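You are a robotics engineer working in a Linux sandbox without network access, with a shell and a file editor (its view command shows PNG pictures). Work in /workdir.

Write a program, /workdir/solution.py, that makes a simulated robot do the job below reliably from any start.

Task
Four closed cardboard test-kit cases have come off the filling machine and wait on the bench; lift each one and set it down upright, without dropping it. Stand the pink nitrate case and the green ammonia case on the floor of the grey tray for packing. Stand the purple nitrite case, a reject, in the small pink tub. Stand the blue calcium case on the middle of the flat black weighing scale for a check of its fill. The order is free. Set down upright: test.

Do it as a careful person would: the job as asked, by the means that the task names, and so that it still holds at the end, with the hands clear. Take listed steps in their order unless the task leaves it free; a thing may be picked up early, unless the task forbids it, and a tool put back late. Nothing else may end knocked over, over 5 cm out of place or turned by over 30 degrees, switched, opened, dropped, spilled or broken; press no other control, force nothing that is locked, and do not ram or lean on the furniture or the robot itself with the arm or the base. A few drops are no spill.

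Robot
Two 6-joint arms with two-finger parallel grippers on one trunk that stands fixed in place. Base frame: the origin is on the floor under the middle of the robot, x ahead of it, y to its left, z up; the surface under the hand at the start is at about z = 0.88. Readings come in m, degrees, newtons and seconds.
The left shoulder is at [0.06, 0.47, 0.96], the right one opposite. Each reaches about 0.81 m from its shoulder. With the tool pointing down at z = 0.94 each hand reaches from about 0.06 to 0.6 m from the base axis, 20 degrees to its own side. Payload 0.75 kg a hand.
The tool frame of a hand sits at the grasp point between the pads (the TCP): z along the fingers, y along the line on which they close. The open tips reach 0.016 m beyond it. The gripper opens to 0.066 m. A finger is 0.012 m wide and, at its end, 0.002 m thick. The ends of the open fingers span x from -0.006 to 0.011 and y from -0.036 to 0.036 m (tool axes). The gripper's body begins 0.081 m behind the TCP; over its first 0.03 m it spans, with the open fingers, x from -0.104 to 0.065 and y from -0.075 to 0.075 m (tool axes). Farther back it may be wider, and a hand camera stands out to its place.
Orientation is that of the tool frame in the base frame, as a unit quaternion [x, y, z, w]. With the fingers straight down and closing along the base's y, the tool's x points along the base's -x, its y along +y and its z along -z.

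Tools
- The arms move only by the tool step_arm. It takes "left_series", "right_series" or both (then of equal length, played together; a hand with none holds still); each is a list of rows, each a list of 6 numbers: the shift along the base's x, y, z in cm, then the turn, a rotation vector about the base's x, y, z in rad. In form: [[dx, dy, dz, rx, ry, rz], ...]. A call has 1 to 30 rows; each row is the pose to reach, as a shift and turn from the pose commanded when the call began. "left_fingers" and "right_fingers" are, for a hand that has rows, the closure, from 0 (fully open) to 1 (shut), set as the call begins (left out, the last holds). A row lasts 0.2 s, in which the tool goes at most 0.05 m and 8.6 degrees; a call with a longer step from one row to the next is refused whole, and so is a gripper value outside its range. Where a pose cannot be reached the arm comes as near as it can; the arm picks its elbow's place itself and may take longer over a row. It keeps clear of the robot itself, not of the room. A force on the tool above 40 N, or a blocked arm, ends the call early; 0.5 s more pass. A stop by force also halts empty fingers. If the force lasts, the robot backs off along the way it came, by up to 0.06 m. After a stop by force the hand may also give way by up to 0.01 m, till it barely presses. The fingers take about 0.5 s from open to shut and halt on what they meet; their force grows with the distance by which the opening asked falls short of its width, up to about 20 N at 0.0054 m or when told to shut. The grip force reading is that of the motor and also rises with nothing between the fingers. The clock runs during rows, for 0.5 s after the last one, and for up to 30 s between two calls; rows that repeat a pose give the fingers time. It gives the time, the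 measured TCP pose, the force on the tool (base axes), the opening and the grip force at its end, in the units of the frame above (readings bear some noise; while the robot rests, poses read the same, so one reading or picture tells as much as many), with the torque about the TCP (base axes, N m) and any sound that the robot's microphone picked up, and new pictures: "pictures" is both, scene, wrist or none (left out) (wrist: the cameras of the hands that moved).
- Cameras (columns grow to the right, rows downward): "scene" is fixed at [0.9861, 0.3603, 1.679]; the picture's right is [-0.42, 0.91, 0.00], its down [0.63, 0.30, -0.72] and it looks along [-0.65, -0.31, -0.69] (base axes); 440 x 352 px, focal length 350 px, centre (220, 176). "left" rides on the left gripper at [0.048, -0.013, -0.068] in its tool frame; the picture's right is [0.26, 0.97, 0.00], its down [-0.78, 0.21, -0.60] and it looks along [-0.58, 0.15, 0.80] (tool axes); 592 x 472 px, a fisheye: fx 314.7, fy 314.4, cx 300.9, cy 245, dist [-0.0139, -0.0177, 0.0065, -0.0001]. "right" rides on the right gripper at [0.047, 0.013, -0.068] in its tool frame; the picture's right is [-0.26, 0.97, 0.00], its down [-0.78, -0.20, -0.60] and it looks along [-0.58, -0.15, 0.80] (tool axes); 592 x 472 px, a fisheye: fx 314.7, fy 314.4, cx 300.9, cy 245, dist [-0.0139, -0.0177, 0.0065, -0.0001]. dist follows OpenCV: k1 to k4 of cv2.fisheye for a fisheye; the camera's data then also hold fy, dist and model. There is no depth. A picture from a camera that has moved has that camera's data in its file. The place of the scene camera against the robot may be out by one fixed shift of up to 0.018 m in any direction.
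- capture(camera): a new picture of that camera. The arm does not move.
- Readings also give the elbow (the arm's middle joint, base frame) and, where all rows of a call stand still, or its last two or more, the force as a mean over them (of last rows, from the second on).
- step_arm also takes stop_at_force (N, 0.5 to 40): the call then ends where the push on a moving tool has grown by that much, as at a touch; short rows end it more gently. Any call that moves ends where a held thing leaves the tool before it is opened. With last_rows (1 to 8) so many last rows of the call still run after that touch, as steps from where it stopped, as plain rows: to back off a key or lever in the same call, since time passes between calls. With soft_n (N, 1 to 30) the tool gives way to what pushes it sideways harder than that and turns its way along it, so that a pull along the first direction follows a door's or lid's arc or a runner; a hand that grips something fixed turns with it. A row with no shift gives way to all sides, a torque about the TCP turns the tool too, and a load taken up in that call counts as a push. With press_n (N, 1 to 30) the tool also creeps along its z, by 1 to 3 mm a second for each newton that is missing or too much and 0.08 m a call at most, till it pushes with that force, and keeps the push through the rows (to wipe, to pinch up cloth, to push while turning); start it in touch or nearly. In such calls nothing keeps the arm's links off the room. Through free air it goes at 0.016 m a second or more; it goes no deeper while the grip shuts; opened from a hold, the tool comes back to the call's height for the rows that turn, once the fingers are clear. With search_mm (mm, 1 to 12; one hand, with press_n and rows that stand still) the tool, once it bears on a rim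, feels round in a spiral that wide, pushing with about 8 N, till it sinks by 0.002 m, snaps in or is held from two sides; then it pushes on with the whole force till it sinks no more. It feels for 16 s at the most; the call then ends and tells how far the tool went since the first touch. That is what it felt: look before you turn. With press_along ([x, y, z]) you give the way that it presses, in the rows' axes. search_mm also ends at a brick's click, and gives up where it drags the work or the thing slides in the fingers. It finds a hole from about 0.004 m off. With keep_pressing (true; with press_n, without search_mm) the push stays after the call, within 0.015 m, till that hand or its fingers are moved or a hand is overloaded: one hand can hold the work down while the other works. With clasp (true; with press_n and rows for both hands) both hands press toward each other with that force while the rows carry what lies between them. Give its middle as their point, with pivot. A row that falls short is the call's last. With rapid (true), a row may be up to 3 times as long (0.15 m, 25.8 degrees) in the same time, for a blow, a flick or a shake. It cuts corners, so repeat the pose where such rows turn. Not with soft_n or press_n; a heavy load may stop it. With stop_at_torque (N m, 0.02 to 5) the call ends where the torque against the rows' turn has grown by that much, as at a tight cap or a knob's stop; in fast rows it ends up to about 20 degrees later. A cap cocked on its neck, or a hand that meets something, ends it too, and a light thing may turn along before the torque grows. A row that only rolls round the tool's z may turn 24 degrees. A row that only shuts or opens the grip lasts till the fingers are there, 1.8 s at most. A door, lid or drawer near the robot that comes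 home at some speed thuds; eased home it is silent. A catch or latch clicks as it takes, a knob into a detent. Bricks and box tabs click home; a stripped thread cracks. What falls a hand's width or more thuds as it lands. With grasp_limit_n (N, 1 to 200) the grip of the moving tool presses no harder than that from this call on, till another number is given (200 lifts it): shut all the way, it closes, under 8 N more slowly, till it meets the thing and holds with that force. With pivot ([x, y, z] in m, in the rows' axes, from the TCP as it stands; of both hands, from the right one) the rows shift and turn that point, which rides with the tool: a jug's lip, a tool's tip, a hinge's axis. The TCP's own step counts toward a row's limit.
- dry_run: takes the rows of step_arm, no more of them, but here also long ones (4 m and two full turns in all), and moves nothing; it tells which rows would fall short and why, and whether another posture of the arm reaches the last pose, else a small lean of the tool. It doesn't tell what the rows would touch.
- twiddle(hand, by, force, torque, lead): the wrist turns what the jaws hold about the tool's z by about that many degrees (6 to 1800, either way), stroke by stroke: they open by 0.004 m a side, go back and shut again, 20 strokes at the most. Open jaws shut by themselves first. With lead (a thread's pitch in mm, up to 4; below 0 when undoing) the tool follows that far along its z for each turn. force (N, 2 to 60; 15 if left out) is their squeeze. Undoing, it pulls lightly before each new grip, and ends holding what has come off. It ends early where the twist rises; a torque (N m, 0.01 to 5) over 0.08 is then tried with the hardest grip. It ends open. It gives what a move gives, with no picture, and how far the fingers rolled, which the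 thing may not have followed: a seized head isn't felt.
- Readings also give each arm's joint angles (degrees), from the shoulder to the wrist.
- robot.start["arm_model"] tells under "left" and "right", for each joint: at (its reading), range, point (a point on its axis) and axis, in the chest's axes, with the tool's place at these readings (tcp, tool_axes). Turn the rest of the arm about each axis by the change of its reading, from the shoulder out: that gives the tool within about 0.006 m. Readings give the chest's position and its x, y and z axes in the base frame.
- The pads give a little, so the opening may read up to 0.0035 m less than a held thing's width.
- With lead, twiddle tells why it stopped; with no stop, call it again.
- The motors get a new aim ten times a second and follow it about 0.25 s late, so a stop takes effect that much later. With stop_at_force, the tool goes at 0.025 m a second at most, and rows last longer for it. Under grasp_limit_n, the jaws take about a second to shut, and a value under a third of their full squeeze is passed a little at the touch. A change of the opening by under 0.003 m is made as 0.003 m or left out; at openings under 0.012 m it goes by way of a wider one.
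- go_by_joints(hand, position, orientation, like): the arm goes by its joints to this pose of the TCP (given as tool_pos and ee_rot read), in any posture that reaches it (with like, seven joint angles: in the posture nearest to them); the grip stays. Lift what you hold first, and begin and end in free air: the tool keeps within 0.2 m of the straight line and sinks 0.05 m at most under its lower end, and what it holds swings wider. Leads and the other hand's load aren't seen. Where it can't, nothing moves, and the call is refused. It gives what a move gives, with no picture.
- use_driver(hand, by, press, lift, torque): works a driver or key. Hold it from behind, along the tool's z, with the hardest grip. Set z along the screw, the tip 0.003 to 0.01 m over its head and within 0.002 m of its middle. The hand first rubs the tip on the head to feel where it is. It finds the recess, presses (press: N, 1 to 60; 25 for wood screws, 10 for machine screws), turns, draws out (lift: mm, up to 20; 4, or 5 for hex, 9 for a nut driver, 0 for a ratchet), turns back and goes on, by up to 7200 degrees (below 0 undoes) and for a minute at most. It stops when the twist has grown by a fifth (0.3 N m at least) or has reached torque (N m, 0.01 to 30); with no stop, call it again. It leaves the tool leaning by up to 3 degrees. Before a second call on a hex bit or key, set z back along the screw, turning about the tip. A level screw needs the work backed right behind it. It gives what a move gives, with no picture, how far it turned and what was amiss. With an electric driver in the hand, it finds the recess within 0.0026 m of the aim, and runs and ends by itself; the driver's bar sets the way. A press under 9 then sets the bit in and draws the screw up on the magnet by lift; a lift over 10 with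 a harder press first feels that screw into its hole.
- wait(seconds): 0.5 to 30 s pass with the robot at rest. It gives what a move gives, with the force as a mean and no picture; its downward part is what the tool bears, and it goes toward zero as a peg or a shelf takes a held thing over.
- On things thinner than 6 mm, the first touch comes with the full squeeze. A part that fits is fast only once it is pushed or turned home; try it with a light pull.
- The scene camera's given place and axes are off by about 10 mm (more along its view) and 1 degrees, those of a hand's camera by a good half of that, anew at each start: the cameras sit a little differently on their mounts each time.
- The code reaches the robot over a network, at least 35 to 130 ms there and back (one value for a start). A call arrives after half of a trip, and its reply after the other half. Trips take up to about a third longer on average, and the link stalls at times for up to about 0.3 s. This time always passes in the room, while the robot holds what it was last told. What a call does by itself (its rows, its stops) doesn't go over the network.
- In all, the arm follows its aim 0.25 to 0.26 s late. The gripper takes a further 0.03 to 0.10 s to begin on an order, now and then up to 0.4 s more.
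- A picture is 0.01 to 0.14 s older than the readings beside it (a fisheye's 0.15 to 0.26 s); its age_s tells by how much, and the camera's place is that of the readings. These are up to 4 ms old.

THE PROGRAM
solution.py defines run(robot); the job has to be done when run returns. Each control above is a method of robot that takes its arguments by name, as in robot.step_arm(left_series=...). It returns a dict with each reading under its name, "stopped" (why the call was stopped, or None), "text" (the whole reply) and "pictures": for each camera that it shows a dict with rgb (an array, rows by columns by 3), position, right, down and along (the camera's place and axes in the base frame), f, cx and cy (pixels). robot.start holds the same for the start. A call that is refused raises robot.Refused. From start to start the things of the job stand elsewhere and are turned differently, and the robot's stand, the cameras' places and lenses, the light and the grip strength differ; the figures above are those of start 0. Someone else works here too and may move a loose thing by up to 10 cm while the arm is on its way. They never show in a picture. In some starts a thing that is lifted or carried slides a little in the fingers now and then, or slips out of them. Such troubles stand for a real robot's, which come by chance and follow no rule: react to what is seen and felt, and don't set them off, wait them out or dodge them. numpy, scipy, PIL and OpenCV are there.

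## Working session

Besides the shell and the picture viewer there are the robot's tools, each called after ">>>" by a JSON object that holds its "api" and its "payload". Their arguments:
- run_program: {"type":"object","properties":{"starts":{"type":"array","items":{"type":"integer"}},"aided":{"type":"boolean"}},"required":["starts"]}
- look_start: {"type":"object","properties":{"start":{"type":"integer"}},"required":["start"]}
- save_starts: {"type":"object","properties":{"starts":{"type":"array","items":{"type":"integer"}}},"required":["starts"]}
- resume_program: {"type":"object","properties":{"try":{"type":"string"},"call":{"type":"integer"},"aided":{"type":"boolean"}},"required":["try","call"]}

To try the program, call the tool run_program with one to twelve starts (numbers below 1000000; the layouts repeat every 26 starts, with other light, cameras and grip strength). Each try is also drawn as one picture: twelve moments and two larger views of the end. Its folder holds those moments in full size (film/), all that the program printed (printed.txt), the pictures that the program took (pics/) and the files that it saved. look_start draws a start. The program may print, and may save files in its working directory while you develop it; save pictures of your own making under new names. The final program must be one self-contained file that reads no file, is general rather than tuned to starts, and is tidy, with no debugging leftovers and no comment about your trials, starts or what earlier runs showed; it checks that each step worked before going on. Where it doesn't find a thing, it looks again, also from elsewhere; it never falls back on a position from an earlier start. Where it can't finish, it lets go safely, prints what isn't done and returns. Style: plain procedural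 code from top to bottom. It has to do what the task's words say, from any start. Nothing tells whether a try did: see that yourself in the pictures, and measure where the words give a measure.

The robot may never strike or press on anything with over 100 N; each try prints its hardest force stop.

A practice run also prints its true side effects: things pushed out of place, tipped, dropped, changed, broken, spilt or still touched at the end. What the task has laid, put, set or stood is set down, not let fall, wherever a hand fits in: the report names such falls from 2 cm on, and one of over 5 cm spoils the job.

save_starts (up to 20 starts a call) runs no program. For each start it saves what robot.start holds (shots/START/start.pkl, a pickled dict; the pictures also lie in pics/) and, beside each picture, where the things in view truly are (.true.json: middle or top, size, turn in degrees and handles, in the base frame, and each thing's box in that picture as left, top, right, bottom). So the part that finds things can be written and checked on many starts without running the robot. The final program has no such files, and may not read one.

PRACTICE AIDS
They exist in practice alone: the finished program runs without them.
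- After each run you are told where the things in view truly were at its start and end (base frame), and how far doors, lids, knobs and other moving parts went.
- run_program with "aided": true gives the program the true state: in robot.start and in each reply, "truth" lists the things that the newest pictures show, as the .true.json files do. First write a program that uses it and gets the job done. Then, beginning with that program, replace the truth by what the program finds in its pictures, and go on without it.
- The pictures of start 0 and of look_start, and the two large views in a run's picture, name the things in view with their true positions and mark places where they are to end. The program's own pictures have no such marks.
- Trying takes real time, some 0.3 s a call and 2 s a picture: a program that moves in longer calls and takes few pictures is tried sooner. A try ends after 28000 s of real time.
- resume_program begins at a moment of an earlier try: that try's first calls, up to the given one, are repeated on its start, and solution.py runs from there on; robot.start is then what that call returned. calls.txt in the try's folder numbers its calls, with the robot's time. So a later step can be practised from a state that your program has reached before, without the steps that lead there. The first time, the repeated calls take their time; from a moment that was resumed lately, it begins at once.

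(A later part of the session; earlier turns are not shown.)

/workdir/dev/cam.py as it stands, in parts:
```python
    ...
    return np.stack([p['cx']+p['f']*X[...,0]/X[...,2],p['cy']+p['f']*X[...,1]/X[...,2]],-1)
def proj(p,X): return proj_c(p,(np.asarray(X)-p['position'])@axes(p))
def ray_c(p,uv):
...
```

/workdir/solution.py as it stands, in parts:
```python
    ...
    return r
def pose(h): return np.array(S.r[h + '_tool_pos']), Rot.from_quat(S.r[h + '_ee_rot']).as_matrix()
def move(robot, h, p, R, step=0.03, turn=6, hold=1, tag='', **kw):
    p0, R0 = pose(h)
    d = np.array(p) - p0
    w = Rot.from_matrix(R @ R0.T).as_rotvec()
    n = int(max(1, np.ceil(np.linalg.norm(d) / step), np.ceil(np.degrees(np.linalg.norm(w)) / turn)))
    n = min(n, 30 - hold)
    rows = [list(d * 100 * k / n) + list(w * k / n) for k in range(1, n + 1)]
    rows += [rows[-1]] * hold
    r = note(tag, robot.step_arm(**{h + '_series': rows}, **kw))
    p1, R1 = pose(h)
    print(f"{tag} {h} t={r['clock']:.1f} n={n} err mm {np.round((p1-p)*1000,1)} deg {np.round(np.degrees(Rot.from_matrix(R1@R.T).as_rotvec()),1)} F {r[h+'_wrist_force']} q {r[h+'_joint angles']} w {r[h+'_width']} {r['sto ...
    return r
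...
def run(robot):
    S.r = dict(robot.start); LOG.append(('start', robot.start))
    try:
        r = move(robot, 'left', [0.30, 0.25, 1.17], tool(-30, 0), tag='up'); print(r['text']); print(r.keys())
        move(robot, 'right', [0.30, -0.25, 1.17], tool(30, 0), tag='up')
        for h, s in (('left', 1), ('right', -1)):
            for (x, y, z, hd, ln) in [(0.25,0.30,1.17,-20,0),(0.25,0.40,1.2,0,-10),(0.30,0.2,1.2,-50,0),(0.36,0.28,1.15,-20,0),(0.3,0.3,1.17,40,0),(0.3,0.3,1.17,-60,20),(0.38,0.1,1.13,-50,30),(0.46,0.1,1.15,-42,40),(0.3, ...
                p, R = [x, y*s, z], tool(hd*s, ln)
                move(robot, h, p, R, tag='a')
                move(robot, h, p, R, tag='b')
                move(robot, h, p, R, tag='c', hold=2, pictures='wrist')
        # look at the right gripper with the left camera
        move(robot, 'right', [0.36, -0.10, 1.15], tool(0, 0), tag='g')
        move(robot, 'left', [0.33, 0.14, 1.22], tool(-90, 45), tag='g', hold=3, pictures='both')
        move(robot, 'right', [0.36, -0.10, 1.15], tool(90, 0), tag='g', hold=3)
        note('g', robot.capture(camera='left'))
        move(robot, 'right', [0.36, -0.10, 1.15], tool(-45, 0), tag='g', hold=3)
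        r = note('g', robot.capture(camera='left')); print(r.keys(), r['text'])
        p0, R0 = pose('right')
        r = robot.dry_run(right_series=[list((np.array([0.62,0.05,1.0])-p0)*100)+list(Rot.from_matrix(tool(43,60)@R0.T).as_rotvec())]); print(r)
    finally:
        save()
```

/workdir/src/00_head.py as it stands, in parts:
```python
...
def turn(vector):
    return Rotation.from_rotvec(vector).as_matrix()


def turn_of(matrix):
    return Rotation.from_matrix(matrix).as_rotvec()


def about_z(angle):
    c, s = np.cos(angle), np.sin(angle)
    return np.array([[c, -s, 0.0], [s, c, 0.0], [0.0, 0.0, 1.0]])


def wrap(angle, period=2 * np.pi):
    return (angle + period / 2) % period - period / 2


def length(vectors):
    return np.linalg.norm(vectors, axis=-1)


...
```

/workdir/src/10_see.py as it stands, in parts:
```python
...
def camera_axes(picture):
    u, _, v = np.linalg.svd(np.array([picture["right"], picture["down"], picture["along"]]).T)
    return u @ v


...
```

View /workdir/tmp/sheet.png

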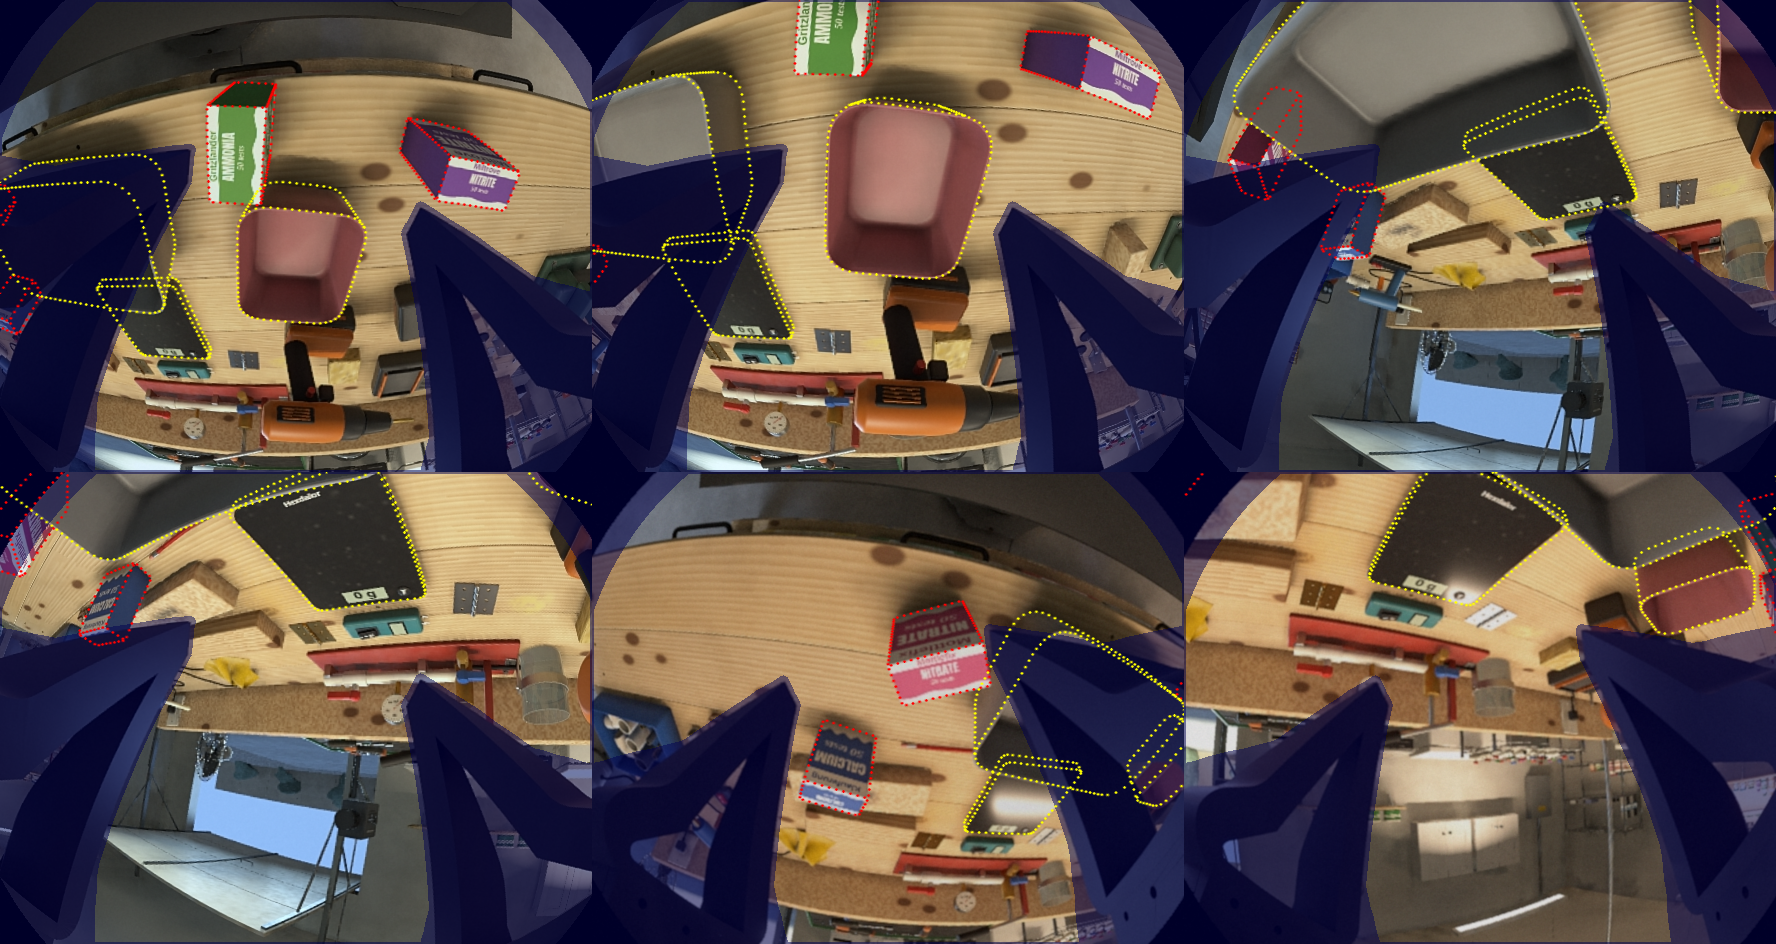

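```bash
cd /workdir; cat > src/20_arm.py <<'E'
# ---------------------------------------------------------------- the arms
#
# A place of the hand is [x, y, z, heading, lean]: the middle between the pads, the
# direction in which the fingers lean away from straight down, and by how much.

PAD = np.array([0.0045, 0.0, 0.008])
TRAVEL_HEIGHT = 1.17


def make_arm(side, start):
    model = start["arm_model"][side]
    joints = np.array(model["point"])
    arm = SimpleNamespace(side=side, sign=1 if side == "left" else -1, shoulder=joints[1] + start["chest position"],
                          upper=length(joints[3] - joints[1]), fore=length(joints[5] - joints[3]),
                          hand=length(model["tcp"] - joints[5]), offsets=np.zeros(5), sightings=[])
    read_arm(arm, start)
    picture = start["pictures"][side]
    arm.mount = SimpleNamespace(pos=(picture["position"] - arm.pos) @ arm.rot, rot=arm.rot.T @ camera_axes(picture))
    return arm


def read_arm(arm, reply):
    arm.pos = np.array(reply[arm.side + "_tool_pos"], float)
    arm.rot = Rotation.from_quat(reply[arm.side + "_ee_rot"]).as_matrix()
    arm.width = reply[arm.side + "_width"]
    arm.force = np.array(reply[arm.side + "_wrist_force"], float)


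def posture(arm, pos, rot):
    """The elbow-up posture for tool poses: joint places and axes, and the margin left to the arm's limits."""
    tool = rot[..., 2]
    wrist = pos - arm.hand * tool
    span = wrist - arm.shoulder
    stretch, out = length(span), length(span[..., :2])
    ahead = span * [1, 1, 0] / out[..., None]
    raised = np.arctan2(span[..., 2], out) + np.arccos(np.clip(
        (arm.upper ** 2 + stretch ** 2 - arm.fore ** 2) / (2 * arm.upper * stretch), -1, 1))
    elbow = arm.shoulder + arm.upper * (np.cos(raised)[..., None] * ahead + np.sin(raised)[..., None] * UP)
    forearm = (wrist - elbow) / length(wrist - elbow)[..., None]
    across = np.cross(UP, ahead)
    hinge = np.cross(forearm, tool)
    hinge /= length(hinge)[..., None] + 1e-9
    bend, twist, roll = (np.arccos(np.clip((u * v).sum(-1), -1, 1)) / DEG
                         for u, v in ((forearm, tool), (hinge, across), (hinge, rot[..., 1])))
    margin = np.minimum.reduce([arm.upper + arm.fore - 0.004 - stretch, out - 0.07, stretch - 0.16,
                                (raised / DEG - 11) / 300, (bend - 14) / 1000, (122 - bend) / 1000,
                                (140 - twist) / 1000, (155 - roll) / 1000])
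    axes = np.stack([np.broadcast_to(UP, tool.shape), across, forearm, hinge, tool], -1)
    return SimpleNamespace(elbow=elbow, wrist=wrist, axes=axes, margin=margin)


def skew(arm, pos, rot):
    """By how much the hand is truly turned against its reading, from the joints' offsets."""
    vectors = posture(arm, pos, rot).axes @ arm.offsets
    return turn(vectors.reshape(-1, 3)).reshape(rot.shape)


def learn_offsets(arm, views):
    """Fit the joints' offsets to the turns that the hand camera's pictures have shown."""
    for view in views:
        arm.sightings.append((posture(arm, *view.reading).axes, turn_of(view.rot @ arm.mount.rot.T @ view.reading[1].T)))
    axes, turns = map(np.array, zip(*arm.sightings))
    weights = np.ones(len(axes))
    for _ in range(4):
        rows = np.vstack([(axes * weights[:, None, None]).reshape(-1, 3, 5).reshape(-1, 5), np.diag([0.8, 0.6, 0.3, 0.3, 0.3])])
        arm.offsets = np.linalg.lstsq(rows, np.r_[(turns * weights[:, None]).ravel(), np.zeros(5)], rcond=None)[0]
        weights = 1 / np.hypot(1, length(axes @ arm.offsets - turns) / (1.2 * DEG))


def true_pose(places):
    heading, lean = places[..., 3], places[..., 4]
    side = np.stack([-np.sin(heading), np.cos(heading), 0 * heading], -1)
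    tool = np.stack([np.sin(lean) * np.cos(heading), np.sin(lean) * np.sin(heading), -np.cos(lean)], -1)
    rot = np.stack([np.cross(side, tool), side, tool], -1)
    return places[..., :3] - rot @ PAD, rot


def reading_for(arm, places):
    """What the arm reads when its hand truly is at these places."""
    pos, rot = true_pose(places)
    return pos, np.swapaxes(skew(arm, pos, rot), -1, -2) @ rot


def hand_pose(arm):
    return arm.pos, skew(arm, arm.pos, arm.rot) @ arm.rot


def place_of(arm):
    pos, rot = hand_pose(arm)
    heading = np.arctan2(-rot[0, 1], rot[1, 1])
    return np.r_[pos + rot @ PAD, heading, np.arctan2(rot[:2, 2] @ about_z(heading)[:2, 0], -rot[2, 2])]


def bearing(arm, points):
    return np.arctan2(points[..., 1] - arm.shoulder[1], points[..., 0] - arm.shoulder[0])


def ease(arm, places):
    return posture(arm, *reading_for(arm, places)).margin


def raised_to(arm, places, height, lowest):
    """The places at that height, or as near under it as the arm reaches, down to lowest."""
    tries = np.repeat(places[..., None, :], 16, -2)
    tries[..., 2] = np.linspace(np.maximum(height, lowest), lowest, 16, axis=-1)
    fits = ease(arm, tries) > 0.003
    fits[..., -1] = True
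    return np.take_along_axis(tries, fits.argmax(-1)[..., None, None], -2)[..., 0, :]


def route(arm, start, end, height):
    """Places from start up to that height, round the shoulder, and down to end."""
    ends = np.array([start, end])
    angle = bearing(arm, ends)
    polar = np.c_[length(ends[:, :2] - arm.shoulder[:2]), angle, ends[:, 2], wrap(ends[:, 3] - angle), ends[:, 4]]
    radius, angle, z, swing, lean = np.linspace(polar[0], polar[1], 14).T
    over = np.c_[arm.shoulder[0] + radius * np.cos(angle), arm.shoulder[1] + radius * np.sin(angle), z, angle + swing, lean]
    over = raised_to(arm, over, np.maximum(z, height), np.minimum(z, ends[:, 2].min()))
    over[[0, -1], 2] = np.maximum(over[[0, -1], 2], ends[:, 2])
    ends[:, 3] = over[[0, -1], 3]
    return np.vstack([np.linspace(ends[0], over[0], 5)[:-1], over, np.linspace(over[-1], ends[1], 5)[1:]])


def timed(places, speed):
    """Places a row apart along a path, starting and ending gently; speed is in metres a row."""
    places = np.array(places)
    places[:, 3] = np.unwrap(places[:, 3])
    steps = np.diff(places, axis=0)
    cost = np.r_[0, np.cumsum(np.maximum(length(steps[:, :3]), 0.4 * length(steps[:, 3:])) + 1e-9)] / speed
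    count = int(np.ceil(cost[-1] + 2))
    pace = np.minimum(np.minimum(np.arange(count) + 1, count - np.arange(count)) / 3, 1)
    marks = np.cumsum(pace) / pace.sum() * cost[-1]
    return np.stack([np.interp(marks, cost, column) for column in places.T], -1)


def step(cell, **orders):
    reply = cell.robot.step_arm(**orders)
    for arm in cell.arms:
        read_arm(arm, reply)
    return reply


def follow(cell, paths, speed=0.03, **options):
    """Move hands along paths of places, given as pairs of arm and path. False if a call was cut short."""
    rows = [timed(path, speed) for _, path in paths]
    total = max(map(len, rows)) + 1
    for first in range(0, total, 28):
        orders = {}
        for (arm, _), places in zip(paths, rows):
            pos, rot = reading_for(arm, places[np.minimum(np.arange(first, min(first + 28, total)), len(places) - 1)])
            orders[arm.side + "_series"] = np.c_[100 * (pos - arm.pos), turn_of(rot @ arm.rot.T)].tolist()
        reply = step(cell, **orders, **options)
        if reply["stopped"] or any("out of reach" in key for key in reply):
            return False
    return True


def settle(cell, arm, place, within=0.002, tries=3):
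    """Make up for the soft joints' lag till the hand is at the place."""
    pos, rot = reading_for(arm, place)
    for _ in range(tries):
        shift, twist = pos - arm.pos, turn_of(rot @ arm.rot.T)
        if length(shift) < within and length(twist) < within / 0.1:
            break
        row = np.r_[100 * shift, twist]
        count = int(max(length(shift) / 0.02, length(twist) / (5 * DEG))) + 1
        step(cell, **{arm.side + "_series": [(row * min(k + 1, count) / count).tolist() for k in range(count + 1)]})
    return length(pos - arm.pos)


E
cat > dev/rec.py <<'E'


# ---- development recorder
import pickle, time
class Recorder:
    def __init__(self, robot):
        self.robot, self.start, self.Refused, self.log = robot, robot.start, robot.Refused, [('start', {}, robot.start)]
    def __getattr__(self, name):
        def call(**kw):
            r = getattr(self.robot, name)(**kw)
            self.log.append((name, kw, {k: v for k, v in r.items()}))
            return r
        return call
_run = run
def run(robot):
    rec = Recorder(robot)
    try:
        _run(rec)
    finally:
        for _, _, r in rec.log:
            r['pictures'] = {c: dict(p, rgb=cv2.imencode('.webp', p['rgb'], [cv2.IMWRITE_WEBP_QUALITY, 101])[1]) for c, p in r.get('pictures', {}).items()}
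        pickle.dump(rec.log, open('log.pkl', 'wb'))
E
cat >> dev/lib.py <<'E'
def load(run):
    L=pickle.load(open(f'{run}/log.pkl','rb'))
    for _,_,r in L:
        for p in r['pictures'].values(): p['rgb']=cv2.imdecode(p['rgb'],1)
    return L
def start_of(run): return int(run.rstrip('/').split('start')[-1])
E
cat > dev/e2.py <<'E'
LOOKS = [(0.24, 0.36, 1.19, -12, 0), (0.37, 0.33, 1.17, -25, 0), (0.42, 0.13, 1.16, -42, 28), (0.27, 0.14, 1.17, -65, 5), (0.22, 0.22, 1.18, 15, 0)]
def run(robot):
    cell = SimpleNamespace(robot=robot, arms=[make_arm(s, robot.start) for s in ("left", "right")])
    for x, y, z, h, l in LOOKS:
        paths = [(a, route(a, place_of(a), np.array([x, y * a.sign, z, h * a.sign * DEG, l * DEG]), TRAVEL_HEIGHT)) for a in cell.arms]
        print([round(ease(a, p).min(), 3) for a, p in paths], follow(cell, paths), [np.round(place_of(a), 3) for a in cell.arms])
        step(cell, left_series=[[0] * 6], right_series=[[0] * 6], pictures="both" if x < 0.25 else "wrist")
E
cat src/*.py dev/e2.py dev/rec.py > solution.py; python3 -c "import solution"; df -h /workdir | tail -1
```

```text
/dev/vda        252G  1.6G   80G   2% /
```

>>> {"api": "run_program", "payload": {"starts": [4,6,8,14,17,20,31,35]}}

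```text
start 4: the program ran to its end; ended at 21 s after 10 calls; force stops 0; side effects: none; picture: runs/004_start4/film.png
truly, at the start (base frame, m): nitrate test kit middle [0.292, -0.301, 0.94], turned 11.0 degrees; grey tray top [0.365, 0.05, 0.883], turned -1.0 degrees; ammonia test kit middle [0.276, 0.301, 0.94], turned -69.0 degrees; nitrite test kit middle [0.377, 0.473, 0.94], turned 144.0 degrees; pink tub top [0.442, 0.298, 0.883], turned 178.0 degrees; calcium test kit middle [0.488, -0.165, 0.94], turned -48.0 degrees; bench scale pan top [0.622, 0.05, 0.898], turned 90.0 degrees; grey tray middle [0.365, 0.05, 0.93], turned -1.0 degrees; pink tub middle [0.442, 0.298, 0.92], turned 178.0 degrees; pencil middle [0.532, -0.12, 0.884], turned 97.0 degrees; drill driver direction switch middle [0.622, 0.338, 1.044], slid to -0.005 (shut -0.005, open 0.005); drill driver middle [0.628, 0.344, 1.02], turned -15.0 degrees; assembly bench second drawer middle [0.445, 0.295, 0.768], slid to 0.0 (shut 0.0, open 0.34); drill driver trigger middle [0.634, 0.364, 1.033], slid to -0.0 (shut 0.0, open 0.008); assembly bench third drawer middle [0.445, -0.195, 0.768], slid to 0.0 (shut 0.0, open 0.34); drill battery middle [0.633, 0.362, 0.905], turned -15.0 degrees
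truly, at the end (base frame, m): nitrate test kit middle [0.292, -0.301, 0.94], turned 11.0 degrees; grey tray top [0.365, 0.05, 0.883], turned -1.0 degrees; ammonia test kit middle [0.276, 0.301, 0.94], turned -69.0 degrees; nitrite test kit middle [0.377, 0.473, 0.94], turned 144.0 degrees; pink tub top [0.442, 0.298, 0.883], turned 178.0 degrees; calcium test kit middle [0.488, -0.165, 0.94], turned -48.0 degrees; bench scale pan top [0.622, 0.05, 0.898], turned 90.0 degrees; grey tray middle [0.365, 0.05, 0.93], turned -1.0 degrees; pink tub middle [0.442, 0.298, 0.92], turned 178.0 degrees; drill driver direction switch middle [0.622, 0.338, 1.044], slid to -0.005 (shut -0.005, open 0.005)
truly, parts that move: drill driver direction switch slides from -5 (shut) to 5 (open) mm: -5 at the start, -5 to -5 on the way, -5 at the end; assembly bench second drawer slides from 0 (shut) to 340 (open) mm: 0 at the start, 0 to 0 on the way, 0 at the end; drill driver trigger slides from 0 (shut) to 8 (open) mm: -0 at the start, -0 to -0 on the way, -0 at the end; assembly bench third drawer slides from 0 (shut) to 340 (open) mm: 0 at the start, 0 to 0 on the way, 0 at the end; drill driver chuck turns from 0 (shut) to 360 (open) degrees: 0 at the start, 0 to 0 on the way, 0 at the end
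[np.float64(0.005), np.float64(0.003)] True [array([ 2.440e-01,  3.580e-01,  1.191e+00, -2.060e-01, -1.000e-03]), array([ 0.244, -0.357,  1.196,  0.208, -0.   ])]
[np.float64(0.005), np.float64(0.004)] True [array([ 0.366,  0.332,  1.171, -0.436, -0.003]), array([ 0.364, -0.334,  1.17 ,  0.438, -0.007])]
[np.float64(0.008), np.float64(0.008)] True [array([ 0.422,  0.131,  1.158, -0.738,  0.491]), array([ 0.424, -0.13 ,  1.157,  0.733,  0.487])]
[np.float64(0.011), np.float64(0.011)] True [array([ 0.273,  0.133,  1.163, -1.127,  0.074]), array([ 0.274, -0.135,  1.163,  1.126,  0.083])]
[np.float64(0.008), np.float64(0.008)] True [array([0.219, 0.22 , 1.186, 0.251, 0.028]), array([ 0.217, -0.219,  1.187, -0.249,  0.026])]

start 6: the program ran to its end; ended at 21 s after 10 calls; force stops 0; side effects: none; picture: runs/004_start6/film.png
truly, at the start (base frame, m): nitrate test kit middle [0.307, -0.312, 0.94], turned 9.0 degrees; grey tray top [0.412, -0.079, 0.883], turned -89.0 degrees; ammonia test kit middle [0.314, 0.168, 0.94], turned 106.0 degrees; nitrite test kit middle [0.284, 0.4, 0.94], turned 178.0 degrees; pink tub top [0.466, 0.191, 0.883], turned 172.0 degrees; calcium test kit middle [0.426, -0.348, 0.94], turned -161.0 degrees; grey tray middle [0.412, -0.079, 0.93], turned -89.0 degrees; pink tub middle [0.466, 0.191, 0.92], turned 172.0 degrees; pencil middle [0.53, -0.22, 0.884], turned 95.0 degrees; drill driver direction switch middle [0.622, 0.238, 1.044], slid to -0.005 (shut -0.005, open 0.005); assembly bench second drawer middle [0.445, 0.195, 0.768], slid to 0.0 (shut 0.0, open 0.34); drill driver middle [0.628, 0.244, 1.02], turned -15.0 degrees; drill driver trigger middle [0.634, 0.264, 1.033], slid to -0.0 (shut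 0.0, open 0.008); assembly bench third drawer middle [0.445, -0.295, 0.768], slid to 0.0 (shut 0.0, open 0.34); bench scale middle [0.64, -0.05, 0.889], turned 90.0 degrees; drill battery middle [0.633, 0.262, 0.905], turned -15.0 degrees
truly, at the end (base frame, m): nitrate test kit middle [0.307, -0.312, 0.94], turned 9.0 degrees; grey tray top [0.412, -0.079, 0.883], turned -89.0 degrees; ammonia test kit middle [0.314, 0.168, 0.94], turned 106.0 degrees; nitrite test kit middle [0.284, 0.4, 0.94], turned 178.0 degrees; pink tub top [0.466, 0.191, 0.883], turned 172.0 degrees; calcium test kit middle [0.426, -0.348, 0.94], turned -161.0 degrees; bench scale pan top [0.622, -0.05, 0.898], turned 90.0 degrees; grey tray middle [0.412, -0.079, 0.93], turned -89.0 degrees; pink tub middle [0.466, 0.191, 0.92], turned 172.0 degrees; drill driver direction switch middle [0.622, 0.238, 1.044], slid to -0.005 (shut -0.005, open 0.005); drill driver middle [0.628, 0.244, 1.02], turned -15.0 degrees; pencil middle [0.53, -0.22, 0.884], turned 95.0 degrees; drill driver trigger middle [0.634, 0.264, 1.033], slid to -0.0 (shut 0.0, open 0.008)
truly, parts that move: drill driver direction switch slides from -5 (shut) to 5 (open) mm: -5 at the start, -5 to -5 on the way, -5 at the end; assembly bench second drawer slides from 0 (shut) to 340 (open) mm: 0 at the start, 0 to 0 on the way, 0 at the end; drill driver trigger slides from 0 (shut) to 8 (open) mm: -0 at the start, -0 to -0 on the way, -0 at the end; assembly bench third drawer slides from 0 (shut) to 340 (open) mm: 0 at the start, 0 to 0 on the way, 0 at the end; drill driver chuck turns from 0 (shut) to 360 (open) degrees: 0 at the start, 0 to 0 on the way, 0 at the end
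[np.float64(0.004), np.float64(0.003)] True [array([ 0.245,  0.358,  1.193, -0.208, -0.011]), array([ 0.244, -0.358,  1.192,  0.208, -0.007])]
[np.float64(0.004), np.float64(0.004)] True [array([ 0.363,  0.333,  1.172, -0.434,  0.005]), array([ 0.364, -0.332,  1.172,  0.44 ,  0.005])]
[np.float64(0.009), np.float64(0.009)] True [array([ 0.423,  0.13 ,  1.158, -0.739,  0.491]), array([ 0.422, -0.131,  1.157,  0.732,  0.482])]
[np.float64(0.011), np.float64(0.011)] True [array([ 0.273,  0.133,  1.161, -1.126,  0.069]), array([ 0.273, -0.133,  1.161,  1.127,  0.074])]
[np.float64(0.008), np.float64(0.008)] True [array([0.221, 0.22 , 1.185, 0.253, 0.028]), array([ 0.219, -0.22 ,  1.187, -0.253,  0.032])]

start 8: the program ran to its end; ended at 21 s after 10 calls; force stops 0; side effects: none; picture: runs/004_start8/film.png
truly, at the start (base frame, m): nitrate test kit middle [0.4, -0.359, 0.94], turned -35.0 degrees; grey tray top [0.421, -0.08, 0.883], turned 88.0 degrees; ammonia test kit middle [0.35, 0.17, 0.94], turned 90.0 degrees; nitrite test kit middle [0.434, 0.336, 0.94], turned 177.0 degrees; pink tub top [0.5, 0.2, 0.883], turned -180.0 degrees; calcium test kit middle [0.529, -0.413, 0.94], turned -64.0 degrees; bench scale pan top [0.672, -0.05, 0.898], turned 90.0 degrees; grey tray middle [0.421, -0.08, 0.93], turned 88.0 degrees; pink tub middle [0.5, 0.2, 0.92], turned -180.0 degrees; pencil middle [0.58, -0.22, 0.884], turned 95.0 degrees; assembly bench second drawer middle [0.495, 0.195, 0.768], slid to 0.0 (shut 0.0, open 0.34); drill driver direction switch middle [0.672, 0.238, 1.044], slid to -0.005 (shut -0.005, open 0.005); drill driver middle [0.678, 0.244, 1.02], turned -15.0 degrees; assembly bench third drawer middle [0.495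, -0.295, 0.768], slid to 0.0 (shut 0.0, open 0.34)
truly, at the end (base frame, m): nitrate test kit middle [0.4, -0.359, 0.94], turned -35.0 degrees; grey tray top [0.421, -0.08, 0.883], turned 88.0 degrees; ammonia test kit middle [0.35, 0.17, 0.94], turned 90.0 degrees; nitrite test kit middle [0.434, 0.336, 0.94], turned 177.0 degrees; pink tub top [0.5, 0.2, 0.883], turned -180.0 degrees; calcium test kit middle [0.529, -0.413, 0.94], turned -64.0 degrees; bench scale pan top [0.672, -0.05, 0.898], turned 90.0 degrees; grey tray middle [0.421, -0.08, 0.93], turned 88.0 degrees; pink tub middle [0.5, 0.2, 0.92], turned -180.0 degrees
truly, parts that move: assembly bench second drawer slides from 0 (shut) to 340 (open) mm: 0 at the start, 0 to 0 on the way, 0 at the end; drill driver direction switch slides from -5 (shut) to 5 (open) mm: -5 at the start, -5 to -5 on the way, -5 at the end; assembly bench third drawer slides from 0 (shut) to 340 (open) mm: 0 at the start, 0 to 0 on the way, 0 at the end; drill driver chuck turns from 0 (shut) to 360 (open) degrees: 0 at the start, 0 to 0 on the way, 0 at the end; drill driver trigger slides from 0 (shut) to 8 (open) mm: -0 at the start, -0 to -0 on the way, -0 at the end
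[np.float64(0.003), np.float64(0.004)] True [array([ 0.243,  0.358,  1.195, -0.208, -0.013]), array([ 0.244, -0.357,  1.192,  0.206, -0.007])]
[np.float64(0.004), np.float64(0.004)] True [array([ 0.364,  0.332,  1.168, -0.436,  0.004]), array([ 0.363, -0.332,  1.172,  0.438,  0.002])]
[np.float64(0.009), np.float64(0.008)] True [array([ 0.425,  0.128,  1.159, -0.731,  0.487]), array([ 0.423, -0.13 ,  1.156,  0.741,  0.484])]
[np.float64(0.011), np.float64(0.011)] True [array([ 0.271,  0.136,  1.161, -1.132,  0.073]), array([ 0.273, -0.135,  1.163,  1.128,  0.083])]
[np.float64(0.008), np.float64(0.008)] True [array([0.22 , 0.22 , 1.187, 0.251, 0.028]), array([ 0.22 , -0.221,  1.188, -0.253,  0.025])]

start 14: the program ran to its end; ended at 20 s after 10 calls; force stops 0; side effects: none; picture: runs/004_start14/film.png
truly, at the start (base frame, m): nitrate test kit middle [0.419, -0.32, 0.94], turned -84.0 degrees; grey tray top [0.357, -0.018, 0.883], turned 179.0 degrees; ammonia test kit middle [0.298, 0.231, 0.94], turned -18.0 degrees; nitrite test kit middle [0.391, 0.379, 0.94], turned 17.0 degrees; pink tub top [0.463, 0.213, 0.883], turned -172.0 degrees; calcium test kit middle [0.445, -0.225, 0.94], turned 161.0 degrees; bench scale pan top [0.622, 0.0, 0.898], turned 90.0 degrees; grey tray middle [0.357, -0.018, 0.93], turned 179.0 degrees; pink tub middle [0.463, 0.213, 0.92], turned -172.0 degrees; pencil middle [0.53, -0.17, 0.884], turned 95.0 degrees; drill driver direction switch middle [0.622, 0.288, 1.044], slid to -0.005 (shut -0.005, open 0.005); drill driver middle [0.628, 0.294, 1.02], turned -15.0 degrees; drill driver trigger middle [0.634, 0.314, 1.033], slid to -0.0 (shut 0.0, open 0.008); assembly bench second drawer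 middle [0.445, 0.245, 0.768], slid to 0.0 (shut 0.0, open 0.34); assembly bench third drawer middle [0.445, -0.245, 0.768], slid to 0.0 (shut 0.0, open 0.34); drill driver chuck middle [0.652, 0.382, 1.08], turned to 0.0 degrees (shut 0.0, open 360.0)
truly, at the end (base frame, m): nitrate test kit middle [0.419, -0.32, 0.94], turned -84.0 degrees; grey tray top [0.357, -0.018, 0.883], turned 179.0 degrees; ammonia test kit middle [0.298, 0.231, 0.94], turned -18.0 degrees; nitrite test kit middle [0.391, 0.379, 0.94], turned 17.0 degrees; pink tub top [0.463, 0.213, 0.883], turned -172.0 degrees; calcium test kit middle [0.445, -0.225, 0.94], turned 161.0 degrees; bench scale pan top [0.622, 0.0, 0.898], turned 90.0 degrees; pink tub middle [0.463, 0.213, 0.92], turned -172.0 degrees; grey tray middle [0.357, -0.018, 0.93], turned 179.0 degrees; drill driver direction switch middle [0.622, 0.288, 1.044], slid to -0.005 (shut -0.005, open 0.005); pencil middle [0.53, -0.17, 0.884], turned 95.0 degrees; drill driver middle [0.628, 0.294, 1.02], turned -15.0 degrees; drill driver trigger middle [0.634, 0.314, 1.033], slid to -0.0 (shut 0.0, open 0.008)
truly, parts that move: drill driver direction switch slides from -5 (shut) to 5 (open) mm: -5 at the start, -5 to -5 on the way, -5 at the end; drill driver trigger slides from 0 (shut) to 8 (open) mm: -0 at the start, -0 to -0 on the way, -0 at the end; assembly bench second drawer slides from 0 (shut) to 340 (open) mm: 0 at the start, 0 to 0 on the way, 0 at the end; assembly bench third drawer slides from 0 (shut) to 340 (open) mm: 0 at the start, 0 to 0 on the way, 0 at the end; drill driver chuck turns from 0 (shut) to 360 (open) degrees: 0 at the start, 0 to 0 on the way, 0 at the end
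[np.float64(0.005), np.float64(0.004)] True [array([ 2.430e-01,  3.580e-01,  1.193e+00, -2.100e-01,  1.000e-03]), array([ 0.243, -0.357,  1.195,  0.208, -0.009])]
[np.float64(0.004), np.float64(0.004)] True [array([ 0.366,  0.332,  1.169, -0.429, -0.003]), array([ 0.363, -0.333,  1.168,  0.436,  0.008])]
[np.float64(0.008), np.float64(0.009)] True [array([ 0.423,  0.131,  1.154, -0.737,  0.478]), array([ 0.424, -0.128,  1.158,  0.733,  0.486])]
[np.float64(0.011), np.float64(0.011)] True [array([ 0.273,  0.135,  1.167, -1.126,  0.084]), array([ 0.275, -0.135,  1.164,  1.125,  0.073])]
[np.float64(0.008), np.float64(0.008)] True [array([0.218, 0.219, 1.187, 0.253, 0.024]), array([ 0.218, -0.223,  1.186, -0.249,  0.026])]

start 17: the program ran to its end; ended at 20 s after 10 calls; force stops 0; side effects: none; picture: runs/004_start17/film.png
truly, at the start (base frame, m): nitrate test kit middle [0.369, -0.401, 0.94], turned -55.0 degrees; grey tray top [0.444, -0.087, 0.883], turned -86.0 degrees; ammonia test kit middle [0.352, 0.179, 0.94], turned -64.0 degrees; nitrite test kit middle [0.351, 0.421, 0.94], turned 165.0 degrees; pink tub top [0.516, 0.249, 0.883], turned -104.0 degrees; calcium test kit middle [0.509, -0.301, 0.94], turned -19.0 degrees; bench scale pan top [0.672, -0.05, 0.898], turned 90.0 degrees; grey tray middle [0.444, -0.087, 0.93], turned -86.0 degrees; pink tub middle [0.516, 0.249, 0.92], turned -104.0 degrees; pencil middle [0.58, -0.22, 0.884], turned 95.0 degrees; assembly bench second drawer middle [0.495, 0.195, 0.768], slid to 0.0 (shut 0.0, open 0.34); drill driver direction switch middle [0.672, 0.238, 1.044], slid to -0.005 (shut -0.005, open 0.005); drill driver middle [0.678, 0.244, 1.02], turned -15.0 degrees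; drill driver trigger middle [0.684, 0.264, 1.033], slid to -0.0 (shut 0.0, open 0.008)
truly, at the end (base frame, m): nitrate test kit middle [0.369, -0.401, 0.94], turned -55.0 degrees; grey tray top [0.444, -0.087, 0.883], turned -86.0 degrees; ammonia test kit middle [0.352, 0.179, 0.94], turned -64.0 degrees; nitrite test kit middle [0.351, 0.421, 0.94], turned 165.0 degrees; pink tub top [0.516, 0.249, 0.883], turned -104.0 degrees; calcium test kit middle [0.509, -0.301, 0.94], turned -19.0 degrees; bench scale pan top [0.672, -0.05, 0.898], turned 90.0 degrees; grey tray middle [0.444, -0.087, 0.93], turned -86.0 degrees; pink tub middle [0.516, 0.249, 0.92], turned -104.0 degrees
truly, parts that move: assembly bench second drawer slides from 0 (shut) to 340 (open) mm: 0 at the start, 0 to 0 on the way, 0 at the end; drill driver direction switch slides from -5 (shut) to 5 (open) mm: -5 at the start, -5 to -5 on the way, -5 at the end; drill driver trigger slides from 0 (shut) to 8 (open) mm: -0 at the start, -0 to -0 on the way, -0 at the end; drill driver chuck turns from 0 (shut) to 360 (open) degrees: 0 at the start, 0 to 0 on the way, 0 at the end
[np.float64(0.004), np.float64(0.003)] True [array([ 0.243,  0.358,  1.194, -0.208, -0.007]), array([ 0.243, -0.359,  1.193,  0.21 , -0.009])]
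[np.float64(0.004), np.float64(0.004)] True [array([ 0.364,  0.334,  1.169, -0.436,  0.   ]), array([ 3.650e-01, -3.320e-01,  1.172e+00,  4.310e-01,  1.000e-03])]
[np.float64(0.009), np.float64(0.009)] True [array([ 0.423,  0.129,  1.159, -0.737,  0.488]), array([ 0.424, -0.131,  1.157,  0.733,  0.488])]
[np.float64(0.011), np.float64(0.011)] True [array([ 0.274,  0.134,  1.163, -1.13 ,  0.075]), array([ 0.272, -0.133,  1.161,  1.133,  0.065])]
[np.float64(0.008), np.float64(0.008)] True [array([0.219, 0.221, 1.186, 0.255, 0.026]), array([ 0.219, -0.22 ,  1.186, -0.247,  0.033])]

start 20: the program ran to its end; ended at 21 s after 10 calls; force stops 0; side effects: none; picture: runs/004_start20/film.png
truly, at the start (base frame, m): nitrate test kit middle [0.432, -0.26, 0.94], turned -96.0 degrees; grey tray top [0.4, -0.05, 0.883], turned 90.0 degrees; ammonia test kit middle [0.282, 0.209, 0.94], turned 124.0 degrees; nitrite test kit middle [0.393, 0.399, 0.94], turned 95.0 degrees; pink tub top [0.468, 0.205, 0.883], turned 0.0 degrees; calcium test kit middle [0.423, -0.377, 0.94], turned 5.0 degrees; bench scale pan top [0.622, -0.05, 0.898], turned 90.0 degrees; grey tray middle [0.4, -0.05, 0.93], turned 90.0 degrees; pink tub middle [0.468, 0.205, 0.92], turned 0.0 degrees; hose barb middle [0.572, -0.791, 0.904], turned 111.0 degrees; spare ball valve handle middle [0.618, -0.663, 0.933], turned to 0.0 degrees (shut 0.0, open 90.0); plastic pipe coupling middle [0.576, -0.843, 0.909], turned 82.0 degrees; sanding block middle [0.58, -0.58, 0.893], turned 170.0 degrees; spare ball valve middle [0.62, -0.67, 0.902], turned 104.0 degrees; hose barb middle [0.613, -0.792, 0.904], turned 92.0 degrees; plastic pipe coupling middle [0.629, -0.844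, 0.909], turned 100.0 degrees
truly, at the end (base frame, m): nitrate test kit middle [0.432, -0.26, 0.94], turned -96.0 degrees; grey tray top [0.4, -0.05, 0.883], turned 90.0 degrees; ammonia test kit middle [0.282, 0.209, 0.94], turned 124.0 degrees; nitrite test kit middle [0.393, 0.399, 0.94], turned 95.0 degrees; pink tub top [0.468, 0.205, 0.883], turned 0.0 degrees; calcium test kit middle [0.423, -0.377, 0.94], turned 5.0 degrees; bench scale pan top [0.622, -0.05, 0.898], turned 90.0 degrees; pink tub middle [0.468, 0.205, 0.92], turned 0.0 degrees; grey tray middle [0.4, -0.05, 0.93], turned 90.0 degrees; drill driver direction switch middle [0.622, 0.238, 1.044], slid to -0.005 (shut -0.005, open 0.005); pencil middle [0.53, -0.22, 0.884], turned 95.0 degrees; drill driver middle [0.628, 0.244, 1.02], turned -15.0 degrees; drill driver trigger middle [0.634, 0.264, 1.033], slid to -0.0 (shut 0.0, open 0.008)
truly, parts that move: spare ball valve handle turns from 0 (shut) to 90 (open) degrees: 0 at the start, 0 to 0 on the way, 0 at the end; drill driver chuck turns from 0 (shut) to 360 (open) degrees: 0 at the start, 0 to 0 on the way, 0 at the end; drill driver direction switch slides from -5 (shut) to 5 (open) mm: -5 at the start, -5 to -5 on the way, -5 at the end; drill driver trigger slides from 0 (shut) to 8 (open) mm: -0 at the start, -0 to -0 on the way, -0 at the end; assembly bench second drawer slides from 0 (shut) to 340 (open) mm: 0 at the start, 0 to 0 on the way, 0 at the end
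[np.float64(0.003), np.float64(0.005)] True [array([ 0.244,  0.359,  1.193, -0.21 , -0.007]), array([ 0.246, -0.358,  1.188,  0.211, -0.012])]
[np.float64(0.004), np.float64(0.005)] True [array([ 3.650e-01,  3.330e-01,  1.171e+00, -4.330e-01,  1.000e-03]), array([ 0.362, -0.331,  1.174,  0.436,  0.013])]
[np.float64(0.008), np.float64(0.009)] True [array([ 0.421,  0.13 ,  1.155, -0.736,  0.488]), array([ 0.424, -0.128,  1.152,  0.728,  0.474])]
[np.float64(0.011), np.float64(0.011)] True [array([ 0.276,  0.133,  1.164, -1.127,  0.079]), array([ 0.273, -0.135,  1.169,  1.133,  0.08 ])]
[np.float64(0.008), np.float64(0.008)] True [array([0.217, 0.221, 1.187, 0.249, 0.017]), array([ 0.218, -0.221,  1.185, -0.251,  0.025])]

start 31: the program ran to its end; ended at 21 s after 10 calls; force stops 0; side effects: none; picture: runs/004_start31/film.png
truly, at the start (base frame, m): nitrate test kit middle [0.29, -0.339, 0.94], turned 16.0 degrees; grey tray top [0.383, -0.05, 0.883], turned 81.0 degrees; ammonia test kit middle [0.298, 0.215, 0.94], turned -49.0 degrees; nitrite test kit middle [0.352, 0.33, 0.94], turned -37.0 degrees; pink tub top [0.45, 0.2, 0.883], turned -180.0 degrees; calcium test kit middle [0.479, -0.309, 0.94], turned 130.0 degrees; bench scale pan top [0.622, -0.05, 0.898], turned 90.0 degrees; grey tray middle [0.383, -0.05, 0.93], turned 81.0 degrees; pink tub middle [0.45, 0.2, 0.92], turned -180.0 degrees; pencil middle [0.53, -0.22, 0.884], turned 95.0 degrees; drill driver direction switch middle [0.622, 0.238, 1.044], slid to -0.005 (shut -0.005, open 0.005); drill driver middle [0.628, 0.244, 1.02], turned -15.0 degrees; drill driver trigger middle [0.634, 0.264, 1.033], slid to -0.0 (shut 0.0, open 0.008); assembly bench second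 drawer middle [0.445, 0.195, 0.768], slid to 0.0 (shut 0.0, open 0.34); assembly bench third drawer middle [0.445, -0.295, 0.768], slid to 0.0 (shut 0.0, open 0.34); bench scale middle [0.64, -0.05, 0.889], turned 90.0 degrees
truly, at the end (base frame, m): nitrate test kit middle [0.29, -0.339, 0.94], turned 16.0 degrees; grey tray top [0.383, -0.05, 0.883], turned 81.0 degrees; ammonia test kit middle [0.298, 0.215, 0.94], turned -49.0 degrees; nitrite test kit middle [0.352, 0.33, 0.94], turned -37.0 degrees; pink tub top [0.45, 0.2, 0.883], turned -180.0 degrees; calcium test kit middle [0.479, -0.309, 0.94], turned 130.0 degrees; bench scale pan top [0.622, -0.05, 0.898], turned 90.0 degrees; pink tub middle [0.45, 0.2, 0.92], turned -180.0 degrees; grey tray middle [0.383, -0.05, 0.93], turned 81.0 degrees; drill driver direction switch middle [0.622, 0.238, 1.044], slid to -0.005 (shut -0.005, open 0.005); drill driver middle [0.628, 0.244, 1.02], turned -15.0 degrees; pencil middle [0.53, -0.22, 0.884], turned 95.0 degrees; drill driver trigger middle [0.634, 0.264, 1.033], slid to -0.0 (shut 0.0, open 0.008)
truly, parts that move: drill driver direction switch slides from -5 (shut) to 5 (open) mm: -5 at the start, -5 to -5 on the way, -5 at the end; drill driver trigger slides from 0 (shut) to 8 (open) mm: -0 at the start, -0 to -0 on the way, -0 at the end; assembly bench second drawer slides from 0 (shut) to 340 (open) mm: 0 at the start, 0 to 0 on the way, 0 at the end; assembly bench third drawer slides from 0 (shut) to 340 (open) mm: 0 at the start, 0 to 0 on the way, 0 at the end; drill driver chuck turns from 0 (shut) to 360 (open) degrees: 0 at the start, 0 to 0 on the way, 0 at the end; drill driver battery release button slides from 0 (shut) to 4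 (open) mm: -0 at the start, -0 to -0 on the way, -0 at the end
[np.float64(0.003), np.float64(0.004)] True [array([ 2.440e-01,  3.580e-01,  1.194e+00, -2.080e-01,  1.000e-03]), array([ 0.243, -0.358,  1.192,  0.206, -0.007])]
[np.float64(0.004), np.float64(0.004)] True [array([ 0.365,  0.334,  1.17 , -0.436, -0.003]), array([ 0.366, -0.333,  1.173,  0.44 ,  0.004])]
[np.float64(0.009), np.float64(0.008)] True [array([ 0.423,  0.129,  1.155, -0.737,  0.482]), array([ 0.423, -0.13 ,  1.157,  0.733,  0.487])]
[np.float64(0.011), np.float64(0.011)] True [array([ 0.274,  0.134,  1.166, -1.127,  0.078]), array([ 0.273, -0.135,  1.162,  1.13 ,  0.079])]
[np.float64(0.008), np.float64(0.008)] True [array([0.218, 0.221, 1.185, 0.253, 0.029]), array([ 0.219, -0.22 ,  1.186, -0.251,  0.024])]

start 35: the program ran to its end; ended at 21 s after 10 calls; force stops 0; side effects: none; picture: runs/004_start35/film.png
truly, at the start (base frame, m): nitrate test kit middle [0.315, -0.288, 0.94], turned -45.0 degrees; grey tray top [0.391, -0.008, 0.883], turned 88.0 degrees; ammonia test kit middle [0.302, 0.265, 0.94], turned 106.0 degrees; nitrite test kit middle [0.304, 0.383, 0.94], turned 129.0 degrees; pink tub top [0.462, 0.258, 0.883], turned -92.0 degrees; calcium test kit middle [0.446, -0.243, 0.94], turned -163.0 degrees; bench scale pan top [0.622, 0.0, 0.898], turned 90.0 degrees; grey tray middle [0.391, -0.008, 0.93], turned 88.0 degrees; pink tub middle [0.462, 0.258, 0.92], turned -92.0 degrees; drill driver direction switch middle [0.622, 0.288, 1.044], slid to -0.005 (shut -0.005, open 0.005); pencil middle [0.53, -0.17, 0.884], turned 95.0 degrees; drill driver middle [0.628, 0.294, 1.02], turned -15.0 degrees; assembly bench second drawer middle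 [0.445, 0.245, 0.768], slid to 0.0 (shut 0.0, open 0.34); drill driver trigger middle [0.634, 0.314, 1.033], slid to -0.0 (shut 0.0, open 0.008); drill driver chuck middle [0.652, 0.382, 1.08], turned to 0.0 degrees (shut 0.0, open 360.0); drill battery middle [0.633, 0.312, 0.905], turned -15.0 degrees
truly, at the end (base frame, m): nitrate test kit middle [0.315, -0.288, 0.94], turned -45.0 degrees; grey tray top [0.391, -0.008, 0.883], turned 88.0 degrees; ammonia test kit middle [0.302, 0.265, 0.94], turned 106.0 degrees; nitrite test kit middle [0.304, 0.383, 0.94], turned 129.0 degrees; pink tub top [0.462, 0.258, 0.883], turned -92.0 degrees; calcium test kit middle [0.446, -0.243, 0.94], turned -163.0 degrees; bench scale pan top [0.622, 0.0, 0.898], turned 90.0 degrees; pink tub middle [0.462, 0.258, 0.92], turned -92.0 degrees; grey tray middle [0.391, -0.008, 0.93], turned 88.0 degrees; drill driver direction switch middle [0.622, 0.288, 1.044], slid to -0.005 (shut -0.005, open 0.005); pencil middle [0.53, -0.17, 0.884], turned 95.0 degrees; drill driver middle [0.628, 0.294, 1.02], turned -15.0 degrees
truly, parts that move: drill driver direction switch slides from -5 (shut) to 5 (open) mm: -5 at the start, -5 to -5 on the way, -5 at the end; assembly bench second drawer slides from 0 (shut) to 340 (open) mm: 0 at the start, 0 to 0 on the way, 0 at the end; drill driver trigger slides from 0 (shut) to 8 (open) mm: -0 at the start, -0 to -0 on the way, -0 at the end; drill driver chuck turns from 0 (shut) to 360 (open) degrees: 0 at the start, 0 to 0 on the way, 0 at the end
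[np.float64(0.005), np.float64(0.004)] True [array([ 0.243,  0.359,  1.191, -0.204, -0.005]), array([ 0.243, -0.358,  1.195,  0.204, -0.003])]
[np.float64(0.005), np.float64(0.004)] True [array([ 0.365,  0.331,  1.17 , -0.436,  0.005]), array([ 0.365, -0.333,  1.171,  0.44 ,  0.003])]
[np.float64(0.009), np.float64(0.009)] True [array([ 0.424,  0.131,  1.161, -0.737,  0.484]), array([ 0.423, -0.13 ,  1.156,  0.733,  0.481])]
[np.float64(0.011), np.float64(0.011)] True [array([ 0.273,  0.133,  1.161, -1.132,  0.078]), array([ 0.273, -0.134,  1.164,  1.13 ,  0.077])]
[np.float64(0.008), np.float64(0.008)] True [array([0.218, 0.22 , 1.186, 0.251, 0.025]), array([ 0.218, -0.222,  1.187, -0.251,  0.022])]
```

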